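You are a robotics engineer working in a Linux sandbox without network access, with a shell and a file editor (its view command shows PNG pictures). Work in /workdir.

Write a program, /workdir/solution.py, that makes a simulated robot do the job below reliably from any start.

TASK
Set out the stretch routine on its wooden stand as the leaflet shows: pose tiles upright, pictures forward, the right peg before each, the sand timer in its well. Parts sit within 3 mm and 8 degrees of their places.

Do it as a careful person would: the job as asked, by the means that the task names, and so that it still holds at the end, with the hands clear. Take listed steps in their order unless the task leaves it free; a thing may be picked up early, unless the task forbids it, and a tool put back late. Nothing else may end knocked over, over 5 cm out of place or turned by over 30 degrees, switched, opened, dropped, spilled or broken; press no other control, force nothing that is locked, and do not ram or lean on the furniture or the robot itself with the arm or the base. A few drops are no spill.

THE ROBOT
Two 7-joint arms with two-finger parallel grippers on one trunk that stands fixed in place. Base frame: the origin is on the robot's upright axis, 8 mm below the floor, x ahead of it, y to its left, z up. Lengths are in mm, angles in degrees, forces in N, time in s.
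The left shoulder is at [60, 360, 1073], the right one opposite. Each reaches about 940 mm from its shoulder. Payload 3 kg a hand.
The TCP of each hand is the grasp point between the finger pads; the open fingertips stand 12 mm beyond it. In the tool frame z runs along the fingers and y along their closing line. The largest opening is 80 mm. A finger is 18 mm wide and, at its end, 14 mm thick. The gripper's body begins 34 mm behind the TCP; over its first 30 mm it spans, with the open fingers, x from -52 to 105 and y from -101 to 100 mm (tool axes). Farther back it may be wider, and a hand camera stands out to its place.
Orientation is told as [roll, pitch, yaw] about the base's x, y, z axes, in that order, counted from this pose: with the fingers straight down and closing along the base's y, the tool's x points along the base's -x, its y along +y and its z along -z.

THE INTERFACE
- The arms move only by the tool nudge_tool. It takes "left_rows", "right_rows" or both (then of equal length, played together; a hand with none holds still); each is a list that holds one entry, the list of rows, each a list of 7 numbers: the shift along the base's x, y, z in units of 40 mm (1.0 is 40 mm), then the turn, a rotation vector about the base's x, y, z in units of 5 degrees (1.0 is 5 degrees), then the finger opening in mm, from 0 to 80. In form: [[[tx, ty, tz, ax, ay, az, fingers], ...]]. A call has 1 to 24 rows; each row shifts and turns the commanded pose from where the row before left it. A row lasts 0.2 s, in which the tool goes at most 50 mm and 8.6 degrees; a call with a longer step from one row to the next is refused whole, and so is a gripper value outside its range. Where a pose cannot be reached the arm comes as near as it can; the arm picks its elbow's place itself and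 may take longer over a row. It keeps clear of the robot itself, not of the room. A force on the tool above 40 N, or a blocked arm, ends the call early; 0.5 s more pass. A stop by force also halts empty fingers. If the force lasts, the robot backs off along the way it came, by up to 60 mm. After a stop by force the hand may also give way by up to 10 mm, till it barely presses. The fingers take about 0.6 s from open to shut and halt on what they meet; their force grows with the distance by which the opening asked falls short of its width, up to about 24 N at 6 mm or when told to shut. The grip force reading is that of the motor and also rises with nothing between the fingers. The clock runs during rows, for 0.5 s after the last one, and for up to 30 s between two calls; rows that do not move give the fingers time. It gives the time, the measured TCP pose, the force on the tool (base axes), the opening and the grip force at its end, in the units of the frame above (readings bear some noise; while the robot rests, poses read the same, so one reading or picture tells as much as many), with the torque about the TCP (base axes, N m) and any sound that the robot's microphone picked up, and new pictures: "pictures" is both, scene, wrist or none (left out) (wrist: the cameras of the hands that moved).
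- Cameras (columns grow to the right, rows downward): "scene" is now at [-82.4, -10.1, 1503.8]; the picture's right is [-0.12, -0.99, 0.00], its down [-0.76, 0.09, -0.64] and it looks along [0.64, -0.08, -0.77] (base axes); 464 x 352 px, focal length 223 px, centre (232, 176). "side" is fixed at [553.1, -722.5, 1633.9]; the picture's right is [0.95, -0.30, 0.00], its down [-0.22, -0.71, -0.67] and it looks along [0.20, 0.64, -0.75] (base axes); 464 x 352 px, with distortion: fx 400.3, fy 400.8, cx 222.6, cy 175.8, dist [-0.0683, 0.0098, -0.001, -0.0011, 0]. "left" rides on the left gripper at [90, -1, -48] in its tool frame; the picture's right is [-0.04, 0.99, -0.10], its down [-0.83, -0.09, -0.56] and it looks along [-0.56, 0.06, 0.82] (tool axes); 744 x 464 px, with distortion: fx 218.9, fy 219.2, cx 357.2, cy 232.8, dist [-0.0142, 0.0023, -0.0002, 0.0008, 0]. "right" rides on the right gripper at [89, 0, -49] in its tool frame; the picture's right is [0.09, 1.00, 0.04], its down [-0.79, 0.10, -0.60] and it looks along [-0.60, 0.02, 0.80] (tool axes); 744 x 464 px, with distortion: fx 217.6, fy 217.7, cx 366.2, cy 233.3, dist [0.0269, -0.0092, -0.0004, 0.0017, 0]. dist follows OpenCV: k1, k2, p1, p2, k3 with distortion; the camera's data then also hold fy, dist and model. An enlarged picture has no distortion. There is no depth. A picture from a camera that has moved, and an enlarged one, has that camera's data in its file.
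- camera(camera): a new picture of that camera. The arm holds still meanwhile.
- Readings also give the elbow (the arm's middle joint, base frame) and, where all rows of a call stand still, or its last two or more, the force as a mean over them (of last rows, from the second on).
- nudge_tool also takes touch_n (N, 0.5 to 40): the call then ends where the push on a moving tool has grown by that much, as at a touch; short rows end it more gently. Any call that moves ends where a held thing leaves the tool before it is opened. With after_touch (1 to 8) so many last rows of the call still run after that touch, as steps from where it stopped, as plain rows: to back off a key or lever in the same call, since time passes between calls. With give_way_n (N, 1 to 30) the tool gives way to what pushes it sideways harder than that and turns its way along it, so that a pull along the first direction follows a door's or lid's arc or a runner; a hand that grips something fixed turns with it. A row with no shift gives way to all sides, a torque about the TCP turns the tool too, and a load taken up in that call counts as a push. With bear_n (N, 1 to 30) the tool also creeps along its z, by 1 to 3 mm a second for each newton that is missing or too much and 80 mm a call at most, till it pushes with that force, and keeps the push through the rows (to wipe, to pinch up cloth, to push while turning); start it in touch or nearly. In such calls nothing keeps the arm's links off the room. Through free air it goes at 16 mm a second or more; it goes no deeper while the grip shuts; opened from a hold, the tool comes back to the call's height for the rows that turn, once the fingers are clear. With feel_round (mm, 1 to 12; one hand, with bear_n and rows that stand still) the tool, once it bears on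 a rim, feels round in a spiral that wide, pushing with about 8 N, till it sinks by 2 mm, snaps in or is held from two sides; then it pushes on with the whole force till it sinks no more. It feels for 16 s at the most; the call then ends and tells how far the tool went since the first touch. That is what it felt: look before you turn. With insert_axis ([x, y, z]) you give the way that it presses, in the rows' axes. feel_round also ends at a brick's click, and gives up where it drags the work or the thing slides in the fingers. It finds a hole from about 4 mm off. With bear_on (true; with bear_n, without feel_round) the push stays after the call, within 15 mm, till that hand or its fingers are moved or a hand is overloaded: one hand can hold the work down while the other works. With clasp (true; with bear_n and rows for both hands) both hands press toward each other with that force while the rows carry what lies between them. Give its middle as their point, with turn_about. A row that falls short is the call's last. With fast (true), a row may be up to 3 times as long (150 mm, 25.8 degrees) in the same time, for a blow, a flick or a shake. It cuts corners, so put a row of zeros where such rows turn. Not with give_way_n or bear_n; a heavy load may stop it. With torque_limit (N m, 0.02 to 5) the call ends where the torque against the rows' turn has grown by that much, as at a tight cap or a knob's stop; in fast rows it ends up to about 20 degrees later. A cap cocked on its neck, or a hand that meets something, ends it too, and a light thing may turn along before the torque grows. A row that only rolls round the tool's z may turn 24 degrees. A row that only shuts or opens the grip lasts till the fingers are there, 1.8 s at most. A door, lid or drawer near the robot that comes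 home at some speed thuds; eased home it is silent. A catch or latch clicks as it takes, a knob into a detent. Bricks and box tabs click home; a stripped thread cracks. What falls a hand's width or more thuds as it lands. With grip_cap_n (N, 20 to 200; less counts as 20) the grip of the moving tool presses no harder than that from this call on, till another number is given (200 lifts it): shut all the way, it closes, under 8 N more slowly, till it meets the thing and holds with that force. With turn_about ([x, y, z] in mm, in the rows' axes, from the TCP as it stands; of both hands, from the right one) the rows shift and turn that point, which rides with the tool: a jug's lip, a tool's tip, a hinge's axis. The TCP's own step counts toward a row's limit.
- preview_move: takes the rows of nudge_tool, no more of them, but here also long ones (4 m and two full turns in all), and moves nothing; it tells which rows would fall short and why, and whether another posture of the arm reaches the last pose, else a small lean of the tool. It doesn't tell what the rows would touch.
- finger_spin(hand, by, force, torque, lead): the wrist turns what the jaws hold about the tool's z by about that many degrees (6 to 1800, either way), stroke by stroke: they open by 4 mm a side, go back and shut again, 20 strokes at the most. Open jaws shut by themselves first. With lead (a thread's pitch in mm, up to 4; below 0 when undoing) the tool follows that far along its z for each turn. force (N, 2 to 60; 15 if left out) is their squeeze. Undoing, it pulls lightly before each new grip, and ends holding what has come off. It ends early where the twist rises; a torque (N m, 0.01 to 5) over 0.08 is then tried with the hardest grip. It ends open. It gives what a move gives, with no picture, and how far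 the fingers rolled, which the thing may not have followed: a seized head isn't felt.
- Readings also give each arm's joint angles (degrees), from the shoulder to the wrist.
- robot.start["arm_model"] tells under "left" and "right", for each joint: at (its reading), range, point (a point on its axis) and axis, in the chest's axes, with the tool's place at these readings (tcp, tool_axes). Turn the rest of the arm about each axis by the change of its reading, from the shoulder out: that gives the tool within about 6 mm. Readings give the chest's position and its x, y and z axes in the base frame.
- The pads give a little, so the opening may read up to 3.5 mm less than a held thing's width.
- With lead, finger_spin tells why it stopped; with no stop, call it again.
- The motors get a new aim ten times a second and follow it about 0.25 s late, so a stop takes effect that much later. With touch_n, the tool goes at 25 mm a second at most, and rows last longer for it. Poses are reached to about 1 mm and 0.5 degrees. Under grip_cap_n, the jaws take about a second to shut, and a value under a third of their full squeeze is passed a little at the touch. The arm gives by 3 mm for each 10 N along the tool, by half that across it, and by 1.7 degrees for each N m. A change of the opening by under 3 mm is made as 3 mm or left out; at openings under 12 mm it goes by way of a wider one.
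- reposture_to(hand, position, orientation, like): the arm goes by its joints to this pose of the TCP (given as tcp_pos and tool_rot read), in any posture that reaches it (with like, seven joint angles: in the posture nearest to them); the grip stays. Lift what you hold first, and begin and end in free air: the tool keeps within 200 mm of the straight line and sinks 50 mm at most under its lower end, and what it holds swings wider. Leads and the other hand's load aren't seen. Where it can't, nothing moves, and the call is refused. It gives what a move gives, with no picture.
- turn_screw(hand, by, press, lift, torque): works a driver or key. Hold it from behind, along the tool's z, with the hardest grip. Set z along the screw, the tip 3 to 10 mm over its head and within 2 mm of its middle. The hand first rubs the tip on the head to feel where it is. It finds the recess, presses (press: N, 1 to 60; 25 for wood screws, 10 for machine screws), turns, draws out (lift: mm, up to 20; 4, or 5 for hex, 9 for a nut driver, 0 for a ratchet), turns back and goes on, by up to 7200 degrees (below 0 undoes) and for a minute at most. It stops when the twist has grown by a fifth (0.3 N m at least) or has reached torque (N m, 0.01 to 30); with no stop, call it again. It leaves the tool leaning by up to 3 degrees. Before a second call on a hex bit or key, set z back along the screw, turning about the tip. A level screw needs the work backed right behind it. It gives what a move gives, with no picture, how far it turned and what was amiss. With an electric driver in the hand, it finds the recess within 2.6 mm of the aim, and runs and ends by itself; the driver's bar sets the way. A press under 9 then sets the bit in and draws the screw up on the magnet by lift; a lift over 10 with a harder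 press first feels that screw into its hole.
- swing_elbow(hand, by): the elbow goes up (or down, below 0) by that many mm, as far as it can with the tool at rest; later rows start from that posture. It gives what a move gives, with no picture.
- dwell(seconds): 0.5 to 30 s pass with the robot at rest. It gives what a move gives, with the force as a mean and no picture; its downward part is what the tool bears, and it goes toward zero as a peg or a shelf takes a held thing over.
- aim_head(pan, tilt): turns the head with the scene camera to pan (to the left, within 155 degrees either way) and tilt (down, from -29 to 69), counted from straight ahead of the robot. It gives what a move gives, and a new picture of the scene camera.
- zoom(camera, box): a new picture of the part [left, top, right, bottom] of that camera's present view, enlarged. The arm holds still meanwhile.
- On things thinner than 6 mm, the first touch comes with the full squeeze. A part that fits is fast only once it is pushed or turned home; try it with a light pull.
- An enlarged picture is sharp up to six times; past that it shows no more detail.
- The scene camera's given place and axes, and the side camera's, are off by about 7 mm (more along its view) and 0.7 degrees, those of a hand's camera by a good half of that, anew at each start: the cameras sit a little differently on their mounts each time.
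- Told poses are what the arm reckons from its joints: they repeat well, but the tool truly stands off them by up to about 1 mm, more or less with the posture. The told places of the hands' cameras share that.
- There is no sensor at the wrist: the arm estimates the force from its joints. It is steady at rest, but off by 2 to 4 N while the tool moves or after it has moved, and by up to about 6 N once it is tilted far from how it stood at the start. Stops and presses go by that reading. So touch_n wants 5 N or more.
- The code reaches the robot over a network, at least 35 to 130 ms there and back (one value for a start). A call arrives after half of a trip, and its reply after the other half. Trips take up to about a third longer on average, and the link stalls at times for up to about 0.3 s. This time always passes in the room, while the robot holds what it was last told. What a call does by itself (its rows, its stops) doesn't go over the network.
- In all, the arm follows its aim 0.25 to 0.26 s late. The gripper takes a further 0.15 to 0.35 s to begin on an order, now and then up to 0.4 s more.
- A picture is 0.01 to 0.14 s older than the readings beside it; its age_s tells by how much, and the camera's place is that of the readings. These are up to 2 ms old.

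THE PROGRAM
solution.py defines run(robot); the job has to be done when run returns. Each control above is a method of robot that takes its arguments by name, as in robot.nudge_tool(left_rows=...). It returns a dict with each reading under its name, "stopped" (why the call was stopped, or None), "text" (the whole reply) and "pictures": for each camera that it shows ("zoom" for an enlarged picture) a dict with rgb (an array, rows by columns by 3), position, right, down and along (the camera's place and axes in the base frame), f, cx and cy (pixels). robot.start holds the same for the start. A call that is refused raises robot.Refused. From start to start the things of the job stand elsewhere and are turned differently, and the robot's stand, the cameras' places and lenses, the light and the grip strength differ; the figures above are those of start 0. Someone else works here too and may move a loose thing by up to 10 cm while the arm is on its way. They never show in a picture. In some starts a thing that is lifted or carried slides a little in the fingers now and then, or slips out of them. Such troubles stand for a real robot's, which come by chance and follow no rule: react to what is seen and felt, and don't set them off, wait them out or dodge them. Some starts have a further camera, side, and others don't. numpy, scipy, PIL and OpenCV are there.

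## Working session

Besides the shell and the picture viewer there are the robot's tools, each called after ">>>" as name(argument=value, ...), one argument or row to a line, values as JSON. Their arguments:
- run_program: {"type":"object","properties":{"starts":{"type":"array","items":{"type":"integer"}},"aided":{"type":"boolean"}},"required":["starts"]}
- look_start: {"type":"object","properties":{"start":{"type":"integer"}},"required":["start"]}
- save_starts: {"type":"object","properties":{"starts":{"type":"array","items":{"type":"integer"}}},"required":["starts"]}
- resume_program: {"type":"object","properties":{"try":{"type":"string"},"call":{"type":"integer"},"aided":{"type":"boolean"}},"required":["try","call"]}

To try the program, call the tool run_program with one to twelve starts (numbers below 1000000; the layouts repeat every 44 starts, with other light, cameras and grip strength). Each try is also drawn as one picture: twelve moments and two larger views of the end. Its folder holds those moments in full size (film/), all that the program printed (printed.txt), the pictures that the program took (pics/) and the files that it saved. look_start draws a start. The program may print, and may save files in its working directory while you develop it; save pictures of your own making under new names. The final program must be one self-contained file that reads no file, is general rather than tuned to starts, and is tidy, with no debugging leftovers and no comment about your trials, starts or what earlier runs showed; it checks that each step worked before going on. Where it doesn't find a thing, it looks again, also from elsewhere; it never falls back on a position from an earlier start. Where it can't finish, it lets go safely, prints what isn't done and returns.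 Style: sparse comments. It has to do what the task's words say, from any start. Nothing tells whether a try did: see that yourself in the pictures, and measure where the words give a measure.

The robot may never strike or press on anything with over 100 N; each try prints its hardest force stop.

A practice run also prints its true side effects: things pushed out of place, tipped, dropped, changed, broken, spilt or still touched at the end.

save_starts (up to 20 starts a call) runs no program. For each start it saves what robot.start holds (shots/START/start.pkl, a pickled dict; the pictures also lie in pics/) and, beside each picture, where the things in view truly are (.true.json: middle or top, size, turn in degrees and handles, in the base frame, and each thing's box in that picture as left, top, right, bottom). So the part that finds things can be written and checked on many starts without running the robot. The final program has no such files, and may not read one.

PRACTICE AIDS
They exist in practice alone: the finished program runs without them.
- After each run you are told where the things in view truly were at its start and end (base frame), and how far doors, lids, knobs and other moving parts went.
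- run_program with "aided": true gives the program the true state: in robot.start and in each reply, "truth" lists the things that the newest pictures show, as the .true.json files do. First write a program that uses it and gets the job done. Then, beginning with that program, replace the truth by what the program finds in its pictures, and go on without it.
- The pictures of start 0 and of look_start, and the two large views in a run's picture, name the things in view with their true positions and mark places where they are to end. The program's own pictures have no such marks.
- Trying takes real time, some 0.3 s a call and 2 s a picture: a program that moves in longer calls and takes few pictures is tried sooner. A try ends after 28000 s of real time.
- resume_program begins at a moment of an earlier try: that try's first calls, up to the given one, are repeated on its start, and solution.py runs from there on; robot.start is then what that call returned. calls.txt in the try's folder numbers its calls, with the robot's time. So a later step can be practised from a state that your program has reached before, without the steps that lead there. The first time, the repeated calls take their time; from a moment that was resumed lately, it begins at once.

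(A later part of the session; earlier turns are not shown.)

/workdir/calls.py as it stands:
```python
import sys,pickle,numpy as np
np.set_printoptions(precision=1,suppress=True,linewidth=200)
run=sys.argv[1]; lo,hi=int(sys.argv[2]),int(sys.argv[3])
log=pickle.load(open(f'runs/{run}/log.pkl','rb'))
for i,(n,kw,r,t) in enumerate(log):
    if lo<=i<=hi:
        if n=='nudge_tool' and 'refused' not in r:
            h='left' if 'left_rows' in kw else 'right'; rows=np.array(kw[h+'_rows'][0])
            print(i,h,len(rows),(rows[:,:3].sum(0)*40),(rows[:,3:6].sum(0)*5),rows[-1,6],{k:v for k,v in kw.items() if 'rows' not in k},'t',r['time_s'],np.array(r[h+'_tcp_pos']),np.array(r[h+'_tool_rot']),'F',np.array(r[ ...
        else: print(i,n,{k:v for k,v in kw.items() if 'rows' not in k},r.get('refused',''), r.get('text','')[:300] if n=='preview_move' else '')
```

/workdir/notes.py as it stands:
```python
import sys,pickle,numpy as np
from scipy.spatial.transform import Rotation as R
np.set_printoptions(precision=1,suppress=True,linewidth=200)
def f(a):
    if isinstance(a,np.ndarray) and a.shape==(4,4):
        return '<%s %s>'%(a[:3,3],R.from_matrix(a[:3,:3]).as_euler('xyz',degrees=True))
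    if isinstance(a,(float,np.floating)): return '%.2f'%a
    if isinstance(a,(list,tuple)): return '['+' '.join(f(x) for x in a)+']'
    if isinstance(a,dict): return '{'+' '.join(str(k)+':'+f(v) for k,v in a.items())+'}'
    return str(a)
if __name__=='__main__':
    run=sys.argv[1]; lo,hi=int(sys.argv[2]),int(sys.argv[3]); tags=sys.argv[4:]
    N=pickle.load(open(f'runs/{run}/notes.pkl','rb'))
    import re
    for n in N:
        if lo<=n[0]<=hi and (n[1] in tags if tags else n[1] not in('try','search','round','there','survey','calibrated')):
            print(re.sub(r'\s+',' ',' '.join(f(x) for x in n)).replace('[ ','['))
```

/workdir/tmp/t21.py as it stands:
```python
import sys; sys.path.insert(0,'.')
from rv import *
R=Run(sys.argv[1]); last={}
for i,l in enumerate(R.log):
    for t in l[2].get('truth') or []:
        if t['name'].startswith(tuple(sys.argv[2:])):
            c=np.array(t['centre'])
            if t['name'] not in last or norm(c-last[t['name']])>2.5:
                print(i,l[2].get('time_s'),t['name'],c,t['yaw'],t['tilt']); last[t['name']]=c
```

```bash
cd /workdir && export OMP_NUM_THREADS=1 && python calls.py 016_start62 778 790 | cut -c1-170; python notes.py 016_start62 773 790 | cut -c1-200; python calls.py 016_start57 674 681 | cut -c1-170; python tmp/t21.py 016_start57 'half plank' 'down dog' | awk '$1>195' | cut -d' ' -f1,3,7- | tr '\n' ';' | cut -c1-2500; python summ.py 016_start{44,46,51,53,60,61} | cut -c1-250
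```

```text
778 right 6 [ -0.    0.1 -14. ] [-0.1 -0.   0.1] 58.0 {'touch_n': 8} t 1403.1 [ 793.9 -186.2  836.4] [   0.1   -0.2 -172.3] F [ 1.1 -0.7  0.4] w 58.0  
779 right 2 [0.  0.  0.6] [ 0.  0. -0.] 44.0 {} t 1404.5 [ 793.9 -186.2  836.5] [   0.1   -0.2 -172.3] F [ 1.1 -0.6  0.3] w 51.0  
780 camera {'camera': 'right'}  
781 right 8 [ 0.  0. 22.] [-0. -0. -0.] 44.0 {'touch_n': 9} t 1406.8 [ 793.5 -186.4  858.4] [   0.1   -0.2 -172.3] F [ 0.8 -1.2 -0.5] w 51.0  
782 camera {'camera': 'right'}  
783 right 24 [-11.7 131.5  78.1] [  0.   -0.1 -66.9] 44.0 {} t 1412.6 [781.9 -53.9 936.9] [  0.1  -0.4 121.1] F [ 0.8 -3.   0.7] w 51.0  
784 right 24 [   3.9 -119.   -56. ] [   0.3   -0.1 -114.6] 44.0 {} t 1417.9 [ 785.5 -173.   880.9] [ 0.3 -0.5  6.4] F [ 0.2 -1.1  3.1] w 51.0  
785 right 2 [  0.8 -14.    0. ] [ 0. -0.  0.] 44.0 {} t 1418.9 [ 786.2 -187.3  880.4] [ 0.2 -0.5  6.3] F [ 0.5 -0.8  0.5] w 51.0  
786 camera {'camera': 'right'}  
787 right 4 [  0.1  -0.1 -20. ] [-0.1  0.1 -0.1] 44.0 {} t 1420.6 [ 786.4 -187.3  860.6] [ 0.2 -0.5  6.4] F [ 1.  -1.6  1. ] w 51.0  
788 right 7 [  0.1  -0.1 -18. ] [-0.1  0.1 -0.1] 44.0 {'touch_n': 8} t 1422.6 [ 786.9 -187.6  844. ] [ 0.1 -0.4  6.3] F [ 2.1 -1.3  5.3] w 51.0 stopped in row 7 (right ha
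789 camera {'camera': 'right'}  
790 right 4 [-0.3  0.   6.5] [-0.1  0.2 -0.2] 44.0 {} t 1424.2 [ 786.5 -187.8  849.7] [ 0.1 -0.3  5.8] F [ 0.8 -1.3  1.9] w 44.2  
773 move grey tile 9.31 right 52 <[790.8 -187.1 835.8] [180. 0. 6.1]> wood rack <[824.7 -183.5 826.6] [79.3 90. -94.6]>
776 seen grey tile <[755.9 -191. 826.6] [-156.5 90. -148.9]>
779 gripped grey tile 0.57 51.00 [1.1 -0.6 0.3]
780 reference grey tile <[756. -191.3 826.6] [-100.2 89.9 -92.5]> <[755.4 -190.9 826.6] [-100.2 89.9 -92.5]>
782 hold grey tile <[755.6 -191.5 848.5] [-100.2 89.9 -92.5]> [0. 0. 0.] 0.75 0.75
786 hold grey tile <[824.3 -183.1 870.7] [-147.8 89.6 38.5]> [1. 0. 0.] 0.76 0.76
786 seat wood rack <[850.5 -180.7 810.6] [-0. 0. 6.1]>
789 hold grey tile <[825. -183.4 826.3] [-155.4 89.8 31. ]> [0. 0. 8.] 0.33 0.79
789 seat wood rack <[850.5 -180.7 810.6] [-0. 0. 6.1]>
790 put grey tile False [0.8 -1.3 1.9]
790 trouble the grey tile has slipped out of the fingers
674 right 9 [  0.    0.4 -24.3] [-0.1  0.  -0.1] 68.0 {'touch_n': 8} t 1407.2 [ 846.  -171.8  871.1] [  -1.8   37.9 -179.8] F [-0.3  1.7  0.8] w 68.0  
675 right 2 [0. 0. 0.] [-0.  0. -0.] 44.0 {} t 1409.3 [ 845.7 -171.6  871.4] [  -1.4   37.6 -179.5] F [-0.8  1.8  0.2] w 51.3  
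676 camera {'camera': 'right'}  
677 right 8 [ 3.9 -0.3 21.6] [ 0. -0.  0.] 44.0 {'touch_n': 9} t 1410.9 [ 846.2 -171.1  871.8] [  -0.9   37.3 -179.1] F [-1.4  1.7  0.3] w 51.3 stopped in row 4 (right ha
678 right 4 [-0.5 -0.5 -2.4] [ 0.4 -0.3 -0.1] 44.0 {'touch_n': 7} t 1412.3 [ 845.8 -171.9  871.8] [  -1.6   37.8 -179.8] F [-1.8  1.   2.5] w 51.3  
679 right 2 [0.  0.  2.4] [-0.  0. -0.] 58.0 {} t 1413.8 [ 845.8 -172.2  872.1] [ -2.2  37.8 179.9] F [-1.3  1.2 -0.6] w 57.5  
680 right 6 [ 0.  0. 30.] [ 0.  0. -0.] 58.0 {} t 1415.5 [ 845.8 -172.2  901.8] [ -2.2  37.8 179.8] F [ 0.3  2.6 -1.5] w 57.5  
681 right 4 [-0.1  0.6  0. ] [-0.6  0.2  0.2] 58.0 {} t 1417.0 [ 845.8 -171.9  901.9] [  -0.9   37.8 -179.3] F [-0.3  2.2 -1.2] w 57.5  
201 down [ 780. -174.  841.] 91.0 11;228 down [ 784. -174.  841.] 91.0 18;229 down [ 781. -174.  842.] 91.0 13;260 down [ 788. -174.  841.] 91.0 26;261 down [ 786. -174.  843.] 91.0 22;292 half [ 842. -173.  840.] -89.0 11;292 down [ 803. -173.  828.] 91.0 69;708 half [ 846. -172.  862.] -89.0 10;708 down [ 806. -172.  850.] 91.0 67;710 half [756.  -1. 917.] -89.0 2;710 down [720.  -1. 898.] 91.0 57;711 half [884.   3. 917.] -89.0 2;711 down [847.   2. 898.] 91.0 57;713 half [884.   2. 914.] -89.0 2;713 down [848.   1. 895.] 91.0 57;715 half [883.   3. 896.] -89.0 2;715 down [847.   2. 877.] 91.0 57;718 half [884.   3. 874.] -89.0 2;718 down [843.   3. 861.] 91.0 68;719 down [844.   3. 858.] 92.0 90;774 down [843.   3. 880.] 92.0 90;776 down [751.  -4. 903.] 166.0 112;777 down [ 712. -176.  950.] -89.0 180;781 down [ 712. -176.  875.] -89.0 179;782 down [ 714. -175.  856.] -89.0 179;785 down [ 713. -176.  850.] -89.0 179;786 down [ 712. -176.  847.] -89.0 179;787 down [ 713. -175.  841.] -89.0 180;799 down [ 713. -176.  863.] -88.0 180;801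 down [742.  18. 903.] -40.0 157;802 down [730. 200. 901.] 91.0 180;803 down [701. 329. 901.] 91.0 180;806 down [701. 329. 874.] 91.0 180;808 down [701. 329. 855.] 91.0 180;811 down [702. 329. 841.] 91.0 180;823 down [702. 329. 863.] 91.0 180;825 down [805. 150. 886.] 91.0 180;826 down [819. 151. 886.] 91.0 180;829 down [820. 150. 868.] 91.0 180;832 down [819. 150. 846.] 91.0 180;1151 half [902.   3. 874.] -88.0 0;1151 down [834. 149. 846.] 92.0 180;1179 half [884.   1. 874.] -89.0 0;1179 down [818. 148. 846.] 91.0 180;1213 down [818. 148. 864.] 91.0 179;1215 down [739. 197. 902.] 91.0 89;1216 down [729. 326. 819.] 90.0 90;1244 down [729. 326. 840.] 90.0 90;1246 down [745. 163. 878.] 1.0 69;1247 down [816. 147. 912.] -89.0 0;1249 down [816. 147. 887.] -89.0 0;1251 down [816. 149. 870.] -89.0 0;1254 down [817. 148. 846.] -89.0 1;1263 half [901.   2. 874.] -88.0 0;1263 down [833. 148. 846.] -88.0 0;
== 016_start44
115 yellow tile c3.4 l w52 l10 ->rack g(-1,51.9) (drop) FAIL !128 the yellow tile has slipped out of the fingers [survey 146 missing []]
213 teal tile c1.5 r w52 l10 ->stand g(0,51.9) (drop) FAIL !227 the teal tile has slipped out of the fingers [survey 248 missing []]
248 teal tile c1.4 r w52 l20 ->stand g(-1,51.9) SLIDE@258[-4.  0.  9.] ERR@258[ 1.8 -0.6 -1.7] (drop) FAIL !261 the teal tile has slipped out of the fingers [survey 282 missing []]
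282 teal tile c5.3 r w8 l10 ->rack g(-0,8.0) ERR@291[-5.5 -5.  -9.4] ERR@294[ -0.9  -6.8 -10.8] ERR@297[-0.5 -6.8 -9.9] -2 -8 ok
302 teal tile c1.1 r w52 l30 ->stand !306 the teal tile does not seem to be where it was [survey 326 missing []]
387 teal tile c5.7 l w8 l30 ->rack g(0,8.0) FAIL !400 the teal tile has slipped out of the fingers [survey 419 missing ['red peg']] [survey 437 missing ['red peg']]
437 !DRAG teal tile c0.3 l by [ 19. -16.] pressed 7.6 F[-0.  1.  1.] dragged 0.7 F[ 2. -1.  1.] [survey 465 missing ['red peg']]
487 teal tile c1.9 r w52 l20 ->stand g(-0,51.9) (drop) FAIL !501 the teal tile has slipped out of the fingers [survey 521 missing []]
614 white peg c1.1 r w14 l30 ->stand !620 the white peg does not seem to be where it was [survey 638 missing []]
== 016_start46
49 pink tile c1.3 l w52 l10 ->stand g(-0,52.0) FAIL !59 the pink tile has slipped out of the fingers [survey 78 missing []]
184 green tile c2.1 r w52 l21 ->stand g(-0,52.0) (drop) FAIL !199 the green tile has slipped out of the fingers [survey 219 missing []]
348 purple tile c2.1 l w52 l20 ->stand g(-0,51.3) (drop) FAIL !360 the purple tile has slipped out of the fingers [survey 380 missing []]
399 grey tile c2.2 r w52 l20 ->stand g(0,51.6) (drop) FAIL !415 the grey tile has slipped out of the fingers [survey 437 missing []]
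457 grey tile c6.0 r w8 l30 ->rack g(1,8.0) SLIDE@472[-15.   0.  16.] ERR@472[ -0.9   6.8 -20.9] ERR@475[ -0.7   6.4 -21.2] -2 -11 ok
480 grey tile c2.4 r w52 l0 ->stand !484 the grey tile does not seem to be where it was [survey 505 missing []]
505 grey tile c2.5 r w52 l0 ->stand g(1,52.8) ERR@515[-1.1  2.  -7.1] ERR@519[ 0.7 -0.5 -5.2] ERR@523[ 1.5 -1.3 -5.6] 9 -2 -6 ok
628 black peg c1.1 l w14 l30 ->stand g(-1,13.1) (drop) FAIL !645 the black peg has slipped out of the fingers [survey 664 missing []]
== 016_start51
72 pink tile c1.0 l w52 l30 ->stand g(-0,51.8) (drop) FAIL !85 the pink tile has slipped out of the fingers [survey 102 missing []]
124 orange tile c3.2 r w52 l30 ->stand g(1,51.8) SLIDE@134[-6.  0.  9.] 0 ok
166 yellow tile c4.5 r w52 l20 ->rack g(0,51.8) (drop) FAIL !179 the yellow tile has slipped out of the fingers [survey 197 missing []]
217 yellow tile c8.0 l w52 l50 ->stand g(-0,51.2) (drop) FAIL !232 the yellow tile has slipped out of the fingers [survey 249 missing []]
249 yellow tile c6.7 r w52 l10 ->stand g(-1,51.2) ERR@265[ 2.2  0.4 -0.3] -1 ok
269 yellow tile c3.8 l w52 l10 ->rack g(0,51.8) (drop) FAIL !285 the yellow tile has slipped out of the fingers [survey 302 missing []]
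490 white peg c1.1 l w14 l30 ->stand g(-0,12.8) SLIDE@501[-1.  0.  3.] ERR@501[ 0.4 -0.2 -2.2] ERR@505[ 0.6 -0.2 -3. ] ERR@509[ 0.6  0.  -2.6] -2 -3 ok
515 black peg c1.1 l w14 l30 ->stand g(-0,12.8) FAIL !528 the black peg has slipped out of the fingers [survey 548 missing []]
548 black peg c1.1 l w14 l30 ->stand UNREACH
== 016_start53
156 blue tile c2.5 l w52 l30 ->stand g(1,51.7) (drop) FAIL !171 the blue tile has slipped out of the fingers [survey 191 missing []]
211 purple tile c2.1 l w52 l20 ->stand g(-0,51.3) (drop) FAIL !223 the purple tile has slipped out of the fingers [survey 242 missing []]
242 purple tile c2.3 r w52 l40 ->stand g(-0,51.1) (drop) FAIL !256 the purple tile has slipped out of the fingers [survey 274 missing []]
595 white sand timer c1.0 l w26 l30 ->stand g(-0,25.7) (drop) FAIL !607 the white sand timer has slipped out of the fingers [survey 628 missing []]
== 016_start60
92 yellow tile c2.2 r w52 l20 ->stand g(1,51.9) ERR@108[-0.5  1.1 -2. ] -1 -1 ok
328 black peg c1.1 l w14 l30 ->stand g(-0,13.0) (drop) FAIL !345 the black peg has slipped out of the fingers [survey 363 missing []]
435 red peg c1.5 r w14 l20 ->stand g(0,12.8) (drop) FAIL !451 the red peg has slipped out of the fingers [survey 470 missing []]
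== 016_start61
94 yellow tile c3.3 r w52 l39 ->stand g(1,51.2) (drop) FAIL !109 the yellow tile has slipped out of the fingers [survey 130 missing []]
130 yellow tile c3.8 r w52 l10 ->stand g(0,52.1) (drop) FAIL !143 the yellow tile has slipped out of the fingers [survey 165 missing []]
188 yellow tile c8.7 r w8 l32 ->rack g(1,7.1) (drop) FAIL !203 the yellow tile has slipped out of the fingers [survey 224 missing []]
313 purple tile c2.1 l w52 l20 ->stand g(1,51.2) (drop) FAIL !325 the purple tile has slipped out of the fingers [survey 346 missing []]
368 purple tile c6.8 l w52 l50 ->rack g(0,51.0) SLIDE@389[ 18.   0. -15.] ERR@389[-24.1  -2.    0.7] ERR@391[-23.5  -2.1   0.6] 10 PECK10 PECK10 PECK10 PECK10 PECK9 PECK10 FAIL SLIDE@413[-14.   0.  15.] ERR@413[ 0.7 -0.2 -2.7] ERR@417[ 0.6 -0.7 -2.2]
```

```bash
cd /workdir && wc -l src/*.py && cat src/a_base.py src/b_parts.py
```

```text
  101 src/a_base.py
  132 src/b_parts.py
  200 src/c_view.py
   85 src/d_leaflet.py
  179 src/d_see.py
   39 src/dev_tail.py
  137 src/e_scene.py
  165 src/f_arm.py
  274 src/g_plan.py
  508 src/h_job.py
 1820 total
"""Sets out the stretch routine: pose tiles, breath pegs and sand timer on their stand.

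Poses are 4 x 4 matrices in the base frame (mm, degrees). The frames of the stand and the mat
have x away from the robot, y to its left and z = 0 on the mat. A part's frame has its origin
in the middle of its foot and z along it; a tile's picture faces its -x.
"""
import itertools
from collections import Counter
from contextlib import suppress
from dataclasses import dataclass, replace

import cv2
import numpy as np
from scipy.optimize import least_squares, linear_sum_assignment
from scipy.spatial import ConvexHull
from scipy.spatial.transform import Rotation

UP = np.array([0.0, 0.0, 1.0])
RANDOM = np.random.default_rng(0)


class Trouble(Exception):
    """A step did not work out."""


# ---------------------------------------------------------------- geometry

def pose(position=(0, 0, 0), turn=(0, 0, 0)):
    """One pose or many, from positions and rotation vectors."""
    position, turn = np.broadcast_arrays(np.asarray(position, float), np.asarray(turn, float))
    out = np.zeros(position.shape[:-1] + (4, 4))
    matrices = Rotation.from_rotvec(np.radians(turn).reshape(-1, 3)).as_matrix()
    out[..., :3, :3] = matrices.reshape(position.shape[:-1] + (3, 3))
    out[..., :3, 3] = position
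    out[..., 3, 3] = 1
    return out


def level(x, y, z, yaw=0):
    x, y, z, yaw = np.broadcast_arrays(x, y, z, yaw)
    return pose(np.stack([x, y, z], -1), yaw[..., None] * UP)


def inverse(frame):
    return np.linalg.inv(frame)


def apply(frame, points):
    points = np.asarray(points, frame.dtype)
    shift = frame[:, None, :3, 3] if frame.ndim == 3 else frame[:3, 3]
    return points @ np.swapaxes(frame[..., :3, :3], -1, -2) + shift


def shifted(frame, by):
    out = frame.copy()
    out[..., :3, 3] += by
    return out


def turn_of(frame):
    return Rotation.from_matrix(frame[..., :3, :3]).as_rotvec(degrees=True)


def yaw_of(frame):
    return np.degrees(np.arctan2(frame[..., 1, 0], frame[..., 0, 0]))


def norm(vectors):
    return np.sqrt(np.einsum('...i,...i', vectors, vectors))


def unit(vectors):
    return vectors / np.maximum(norm(vectors), 1e-9)[..., None]


def angle(a, b):
    return np.degrees(np.arccos(np.clip(np.sum(unit(a) * unit(b), -1), -1, 1)))


def grid(*axes):
    return np.stack(np.meshgrid(*axes, indexing='ij'), -1).reshape(-1, len(axes)).astype(float)


def box(x, y, z, frame=np.eye(4)):
    """A box from its spans in a frame, as its middle's pose and its half sizes."""
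    spans = np.array([x, y, z], float)
    return frame @ pose(spans.mean(1)), np.ptp(spans, axis=1) / 2


def placed(boxes, frame):
    return [(frame @ middle, half) for middle, half in boxes]


# ---------------------------------------------------------------- the kit's dimensions

COLUMNS = (145, 71, -3, -77)
SLOTS = np.array([(x, y, z) for x, z in ((102, 52), (38, 24)) for y in COLUMNS], float)
HOLES = SLOTS - (32, 0, 0)
WELL = np.array([22.0, -152.0, 24.0])
DIGITS = HOLES + [(-0.1, 18.9, 0), (0.2, 18.7, 0), (0.2, 18.3, 0), (0.05, 18.15, 0),
                  (0.5, 18.9, 0), (0.0, 19.25, 0), (1.8, 18.6, 0), (0.25, 18.5, 0)]


# ---------------------------------------------------------------- parts and hands as solids

# Ranges of hue, saturation and value, in pictures scaled so that the grey mat is (1, 1, 1).
COLOURS = {
    'pink': ((-38, -9), (0.42, 1), (0.7, 4)), 'orange': ((14, 30), (0.6, 1), (0.7, 4)),
    'yellow': ((37, 54), (0.66, 1), (0.7, 4)), 'green': ((88, 140), (0.33, 1), (0.4, 4)),
    'teal': ((153, 195), (0.35, 1), (0.4, 4)), 'blue': ((207, 240), (0.35, 1), (0.4, 4)),
    'purple': ((254, 312), (0.3, 1), (0.4, 4)), 'grey': ((-180, 180), (0, 0.2), (0.45, 1.15)),
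    'red': ((-9, 12), (0.55, 1), (0.6, 4)), 'white': ((-180, 180), (0, 0.15), (1.25, 4)),
    'black': ((-180, 180), (0, 0.35), (0, 0.62)), 'steel': ((-180, 180), (0, 0.4), (0, 4)),
    'sand': ((-40, 8), (0.22, 0.7), (0.5, 4)), 'wood': ((20, 55), (0.17, 0.45), (1.05, 4))}
SIDE_SHADE = np.float32((0.24, 0.3, 0.37))
TILE_COLOURS, PEG_COLOURS = list(COLOURS)[:8], list(COLOURS)[8:11]


def lathe(*profile):
    turns = np.radians(np.arange(0, 360, 20))
    return np.array([(r * np.cos(t), r * np.sin(t), z) for r, z in profile for t in turns])


def edge_points(corners, spacing, least):
    """Points on a convex solid's edges, each with its two faces' normals and the solid's middle."""
    hull = ConvexHull(corners)
    normals = hull.equations[:, :3]
    for face, neighbours in enumerate(hull.neighbors):
        for other in neighbours:
            if other > face and normals[face] @ normals[other] < 0.999:
                start, end = corners[np.intersect1d(hull.simplices[face], hull.simplices[other])]
                count = max(least, round(norm(end - start) / spacing))
                for share in (np.arange(count) + 0.5) / count:
                    yield start + share * (end - start), normals[face], normals[other], corners.mean(0)


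class Kind:
    """A shape, as convex solids from the foot up, with the ways that it can rest on a top."""

    def __init__(self, name, solids, spacing, spins=1, lying=(), steady=()):
        self.name, self.rests, self.steady = name, [pose(), *lying], steady
        self.spins = level(0, 0, 0, np.arange(spins) * 360 / spins)
        self.corners = np.concatenate(solids)
        self.boxes = [box(*zip(solid.min(0), solid.max(0))) for solid in solids]
        self.heart, self.half = self.boxes[-1][0][:3, 3], self.boxes[-1][1]
        edges = [list(edge_points(solid, spacing, 1 if spins > 1 else 4)) for solid in solids]
        self.edges = np.concatenate(edges).astype(np.float32).transpose(1, 0, 2)
        self.lower = np.arange(self.edges.shape[1])[::-1] >= len(edges[-1])


TILE = Kind('tile', [grid((-4, 4), (-26, 26), (0, 72))], spacing=5,
            lying=[pose((-36, 0, 4), (0, 90, 0)), pose((36, 0, 4), (0, -90, 0)),
                   pose((0, 36, 26), (90, 0, 0)), pose((0, -36, 26), (-90, 0, 0)),
                   pose((0, 0, 72), (180, 0, 0))], steady=range(6))
PEG = Kind('peg', [lathe((3, 0), (4, 1), (4, 14)), lathe((7, 14), (7, 32), (5, 34))],
           spacing=2.5, spins=24, lying=[pose((-24, 0, 7), (0, 90, 0)), pose((0, 0, 34), (180, 0, 0))],
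           steady=[1])
TIMER = Kind('sand timer', [lathe((13, 0), (13, 20)), lathe((13, 60), (13, 78), (11, 80))],
             spacing=4, spins=24, lying=[pose((-40, 0, 13), (0, 90, 0))], steady=[0, 1])
SAND = grid((-2, 2), (-2, 2), (24, 27, 30))
STAND = Kind('stand', [grid((-10, 54), (-185, 185), (0, 24)), grid((54, 118), (-185, 185), (0, 52))],
             spacing=20)
RACK = Kind('rack', [grid((-110, 110), (-35, 35), (0, 12))], spacing=8)
STRIP = Kind('strip', [grid((-13, 13), (-164.5, 164.5), (0, 17.5))], spacing=6)
MAT = Kind('mat', [grid((-240, 400), (-700, 700), (-60, -8)), grid((-135, 135), (-300, 300), (-40, 0))],
           spacing=100)
OPEN_GROUND = (-55, -120, 0), (-45, 120, 20)
# Beside and behind the mat stand other things, which the hands keep away from.
OTHER_THINGS = [box((-10, 400), (315, 700), (0, 73)), box((20, 400), (-700, -310), (0, 62)),
                box((255, 500), (-700, 700), (0, 400))]


@dataclass(eq=False)
class Part:
    kind: Kind
    colour: str
    pose: np.ndarray = None
    figure: np.ndarray = None
    certainty: float = 0

    def __str__(self):
        return f'{self.colour} {self.kind.name}'

    @property
    def boxes(self):
        return [] if self.pose is None else placed(self.kind.boxes, self.pose)


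def finger_boxes(opening):
    boxes = []
    for turn in (0, 180):
        pad = level(0, 0, 0, turn) @ pose((0, opening / 2, 0))
        boxes += [box((-9, 9), (0, 14), (-7, 12), pad),
                  box((-10, 10), (-7, 7), (-38, 0), pad @ pose((0, 8, 0), (24, 0, 0)))]
    return boxes


PALM_BOXES = [box((-21, 21), (-104, 104), (-56, -34)), box((-31, 31), (-104, 104), (-100, -56)),
              box((-53, -21), (-22, 22), (-76, -36)), box((-55, 55), (-55, 55), (-230, -100))]
CAMERA_BOXES = [box((76, 116), (-17, 17), (-78, -36)), box((21, 76), (-12, 12), (-90, -52))]


def hand_boxes(opening):
    return finger_boxes(opening) + PALM_BOXES + CAMERA_BOXES


def gaps(frames, boxes, obstacles, within):
    """For boxes riding on each of the frames, the gaps to obstacles that are less than within.

    Gives the index of each gap's frame, and the gap by the separating axis test.
    """
    fixed = np.float32([middle for middle, _ in obstacles]).reshape(-1, 4, 4)
    fixed_half = np.float32([half for _, half in obstacles]).reshape(-1, 3)
    fixed_extent = np.einsum('oij,oj->oi', abs(fixed[:, :3, :3]), fixed_half)
    indices, widths = [], []
    for middle, half in boxes:
        moving, half = (frames @ middle).astype(np.float32), half.astype(np.float32)
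        apart = fixed[:, :3, 3] - moving[:, None, :3, 3]
        extent = abs(moving[:, :3, :3]) @ half + within
        index, other = np.nonzero((abs(apart) < extent[:, None] + fixed_extent).all(-1))
        a, b = (frame[:, :3, :3].transpose(0, 2, 1) for frame in (moving[index], fixed[other]))
        crossed = np.cross(a[:, :, None], b[:, None]).reshape(-1, 9, 3)
        axes = np.concatenate([a, b, unit(crossed + np.float32(1e-5))], 1)
        spans = np.concatenate([a * half[:, None], b * fixed_half[other, :, None]], 1)
        width = (abs(axes @ apart[index, other, :, None])[..., 0]
                 - abs(axes @ spans.transpose(0, 2, 1)).sum(-1)).max(-1)
        indices.append(index[width < within])
        widths.append(width[width < within])
    return np.concatenate(indices), np.concatenate(widths)


def touching(boxes, obstacles, within):
    return bool(boxes) and len(gaps(pose()[None], boxes, obstacles, within)[0]) > 0
```

```bash
cd /workdir && cat src/f_arm.py
```

```text
# ---------------------------------------------------------------- the arms

TOOL_DOWN = np.diag([-1.0, 1.0, -1.0, 1.0])
UPPER_ARM, FOREARM, WRIST_OFFSET, TOOL_LENGTH = 326.5, 392.5, 88, 207
REST_JOINTS = [10, -38, -26, 146, -18, 70, -96]


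def swing_of(tools):
    """The rotation vector that leans the fingers from straight down to where they point."""
    along = tools[..., :3, 2]
    return unit(np.cross(-UP, along)) * angle(-UP, along)[..., None]


def across(vectors, axes):
    return unit(vectors - axes * np.sum(vectors * axes, -1, keepdims=True))


class Arm:
    def __init__(self, robot, name):
        self.robot, self.name, self.camera = robot, name, Camera(robot, name)
        self.side = 1 if name == 'left' else -1
        self.shoulder = np.add(robot.start['chest position'],
                               robot.start['arm_model'][name]['point'][0])
        self.rest = level(400, 500 * self.side, 1100, -90 * self.side) @ TOOL_DOWN
        self.read(robot.start)
        self.aim, self.opening = self.pose, 80.0
        self.part = self.held = self.apparent = self.taken = None

    def read(self, reply):
        turn = Rotation.from_euler('xyz', reply[self.name + '_tool_rot'], degrees=True)
        self.pose = pose(reply[self.name + '_tcp_pos'], turn.as_rotvec(degrees=True)) @ TOOL_DOWN
        self.width = reply[self.name + '_width']
        self.joints = np.array(reply[self.name + '_joint angles'])
        self.force = np.array(reply[self.name + '_force'])  # dev

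    def twist_of(self, tools):
        """The turn about the fingers, counted the way that this wrist can wind."""
        yaw = yaw_of(pose(turn=-swing_of(tools)) @ tools @ TOOL_DOWN)
        return self.side * ((self.side * yaw + 255) % 360 - 255)

    def to_wrist(self, tools):
        along = tools[..., :3, 2]
        flange = tools[..., :3, 3] - TOOL_LENGTH * along - self.shoulder
        return flange - WRIST_OFFSET * across(flange, along)

    def spare_reach(self, tools):
        return UPPER_ARM + FOREARM - norm(self.to_wrist(tools))

    def within_reach(self, tool, spare):
        while self.spare_reach(tool) < spare:
            tool = shifted(tool, across(self.shoulder - tool[:3, 3], UP))
        return tool

    def strain(self, tools):
        """How awkward each of the poses is with the elbow up; infinite where it is out of reach."""
        spare = np.minimum(self.spare_reach(tools), self.spare_reach(shifted(tools, 50 * UP)))
        span, way = norm(self.to_wrist(tools))[:, None], unit(self.to_wrist(tools))
        dip = np.arccos(((FOREARM ** 2 + span ** 2 - UPPER_ARM ** 2) / (2 * FOREARM * span)).clip(-1, 1))
        forearm = way * np.cos(dip) - across(UP, way) * np.sin(dip)
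        local = np.einsum('ni,nij->nj', forearm, tools[:, :3, :3])
        roll = angle(across(tools[:, :3, 2], forearm), across(-UP, forearm))
        bend = angle(local, UP)
        wound = (self.side * np.degrees(np.arctan2(local[:, 1], -local[:, 0])) + 135) % 360 - 180
        possible = ((spare > 4) & (abs(wound) < 150) & (tools[:, 2, 2] < -0.1)
                    & (abs(self.side * self.twist_of(tools) + 75) < 165))
        strain = ((1 - spare / 25).clip(0) ** 2 + (1 - bend / 20).clip(0)
                  + (roll / 100 - 1).clip(0) * 2 + (abs(wound) / 135 - 1).clip(0) * 5
                  + (tools[:, 2, 2] + 0.4).clip(0) * 12 + 0.05 * (1 - tools[:, 0, 0]))
        return np.where(possible, strain, np.inf)

    def between(self, start, end, step=40):
        """Poses a row apart that lead from start to end, slower at both ends."""
        first, last = (np.r_[tool[:3, 3], swing_of(tool), self.twist_of(tool)]
                       for tool in (start, end))
        change = last - first
        rows = max(norm(change[:3]) / step, (norm(change[3:6]) + abs(change[6])) / 8, 1)
        shares = np.cumsum([0.4] + [1] * int(np.ceil(rows - 0.8)) + [0.4])
        values = first + change * (shares / shares[-1])[:, None]
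        return list(pose(values[:, :3], values[:, 3:6]) @ level(0, 0, 0, values[:, 6]) @ TOOL_DOWN)

    def path(self, stops, step=40):
        tools = []
        for start, end in zip((self.aim, *stops), stops):
            if abs(end - start).max() > 1e-3:
                tools += self.between(start, end, step) + [end]
        return tools or [self.aim]

    def rows(self, tools):
        rows = [[*((b[:3, 3] - a[:3, 3]) / 40).tolist(), *(turn_of(b @ inverse(a)) / 5).tolist(),
                 float(self.opening)] for a, b in zip([self.aim] + tools, tools)]
        return {self.name + '_rows': [rows]}

    def reaches(self, *stops):
        tools = []
        for start, end in zip((self.aim, *stops), stops):
            way = self.between(start, end)
            tools += way[::-int(np.ceil(len(way) / (24 // len(stops))))][::-1]
        return 'fall short' not in self.robot.preview_move(**self.rows(tools))['text']

    def play(self, tools, **options):
        """Goes through the poses, one a row; tells why it stopped early, or None."""
        for first in range(0, len(tools), 24):
            batch = tools[first:first + 24]
            reply = self.robot.nudge_tool(**self.rows(batch), **options)
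            self.read(reply)
            self.aim = batch[-1]
            stopped = reply['stopped'] or ('out of reach' if self.miss() > 8 else None)
            if stopped:
                self.aim = self.pose
                break
        if self.part and self.width < self.opening + 3:
            lost, self.part = self.part, None
            raise Trouble(f'the {lost} has slipped out of the fingers')
        return stopped

    def miss(self):
        off = inverse(self.aim) @ self.pose
        return max(norm(off[:3, 3]), 1.5 * norm(turn_of(off)))

    def go(self, *stops, step=40):
        """Goes through free air by way of the stops."""
        for _ in range(2):
            if stopped := self.play(self.path(stops, step)):
                raise Trouble(f'the {self.name} arm did not get there: {stopped}')
            if self.miss() < 1:
                # Each arrival scatters a little, so the reckoned aim follows the readings slowly.
                off = inverse(self.aim) @ self.pose
                self.aim = self.aim @ pose(0.3 * off[:3, 3], 0.3 * turn_of(off))
                return
            self.aim, stops = self.pose, stops[-1:]

    def feel(self, target, force):
        """Goes slowly to the target or till it pushes with the force; tells how far is left."""
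        way = unit(target[:3, 3] - self.aim[:3, 3])
        self.play(self.path([target], step=4), touch_n=force)
        return (target[:3, 3] - self.pose[:3, 3]) @ way

    def wiggle(self):
        """Presses the held part down lightly while shifting and turning it to and fro."""
        foot = pose((self.pose @ self.held)[:3, 3])
        x, y, yaw = np.sin(np.outer((2, 1, 3), np.linspace(0, 2 * np.pi, 22)))
        self.play(list(foot @ level(1.5 * x, 1.5 * y, -3, 3 * yaw) @ inverse(foot) @ self.pose))

    def set_fingers(self, opening):
        """Opens or shuts the fingers, and stops pressing down."""
        self.opening = float(np.clip(opening, 0, 80))
        self.play([shifted(self.aim, max(self.pose[2, 3] - self.aim[2, 3], 0) * UP)] * 2)

    def rests(self):
        return norm(self.aim[:3, 3] - self.rest[:3, 3]) < 5

    def unwind(self):
        """From free air, brings the joints back to their usual posture at rest."""
        if not self.rests() or abs(self.joints - REST_JOINTS).max() > 50:
            with suppress(self.robot.Refused):
                self.read(self.robot.reposture_to(hand=self.name, position=self.rest[:3, 3].tolist(),
                                                  orientation=[0, 0, -90 * self.side], like=REST_JOINTS))
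                self.aim = self.pose

    def look(self):
        view = self.camera.look()
        view.hand = placed(finger_boxes(self.width + 4) + PALM_BOXES[:2], self.pose)
        return view
```

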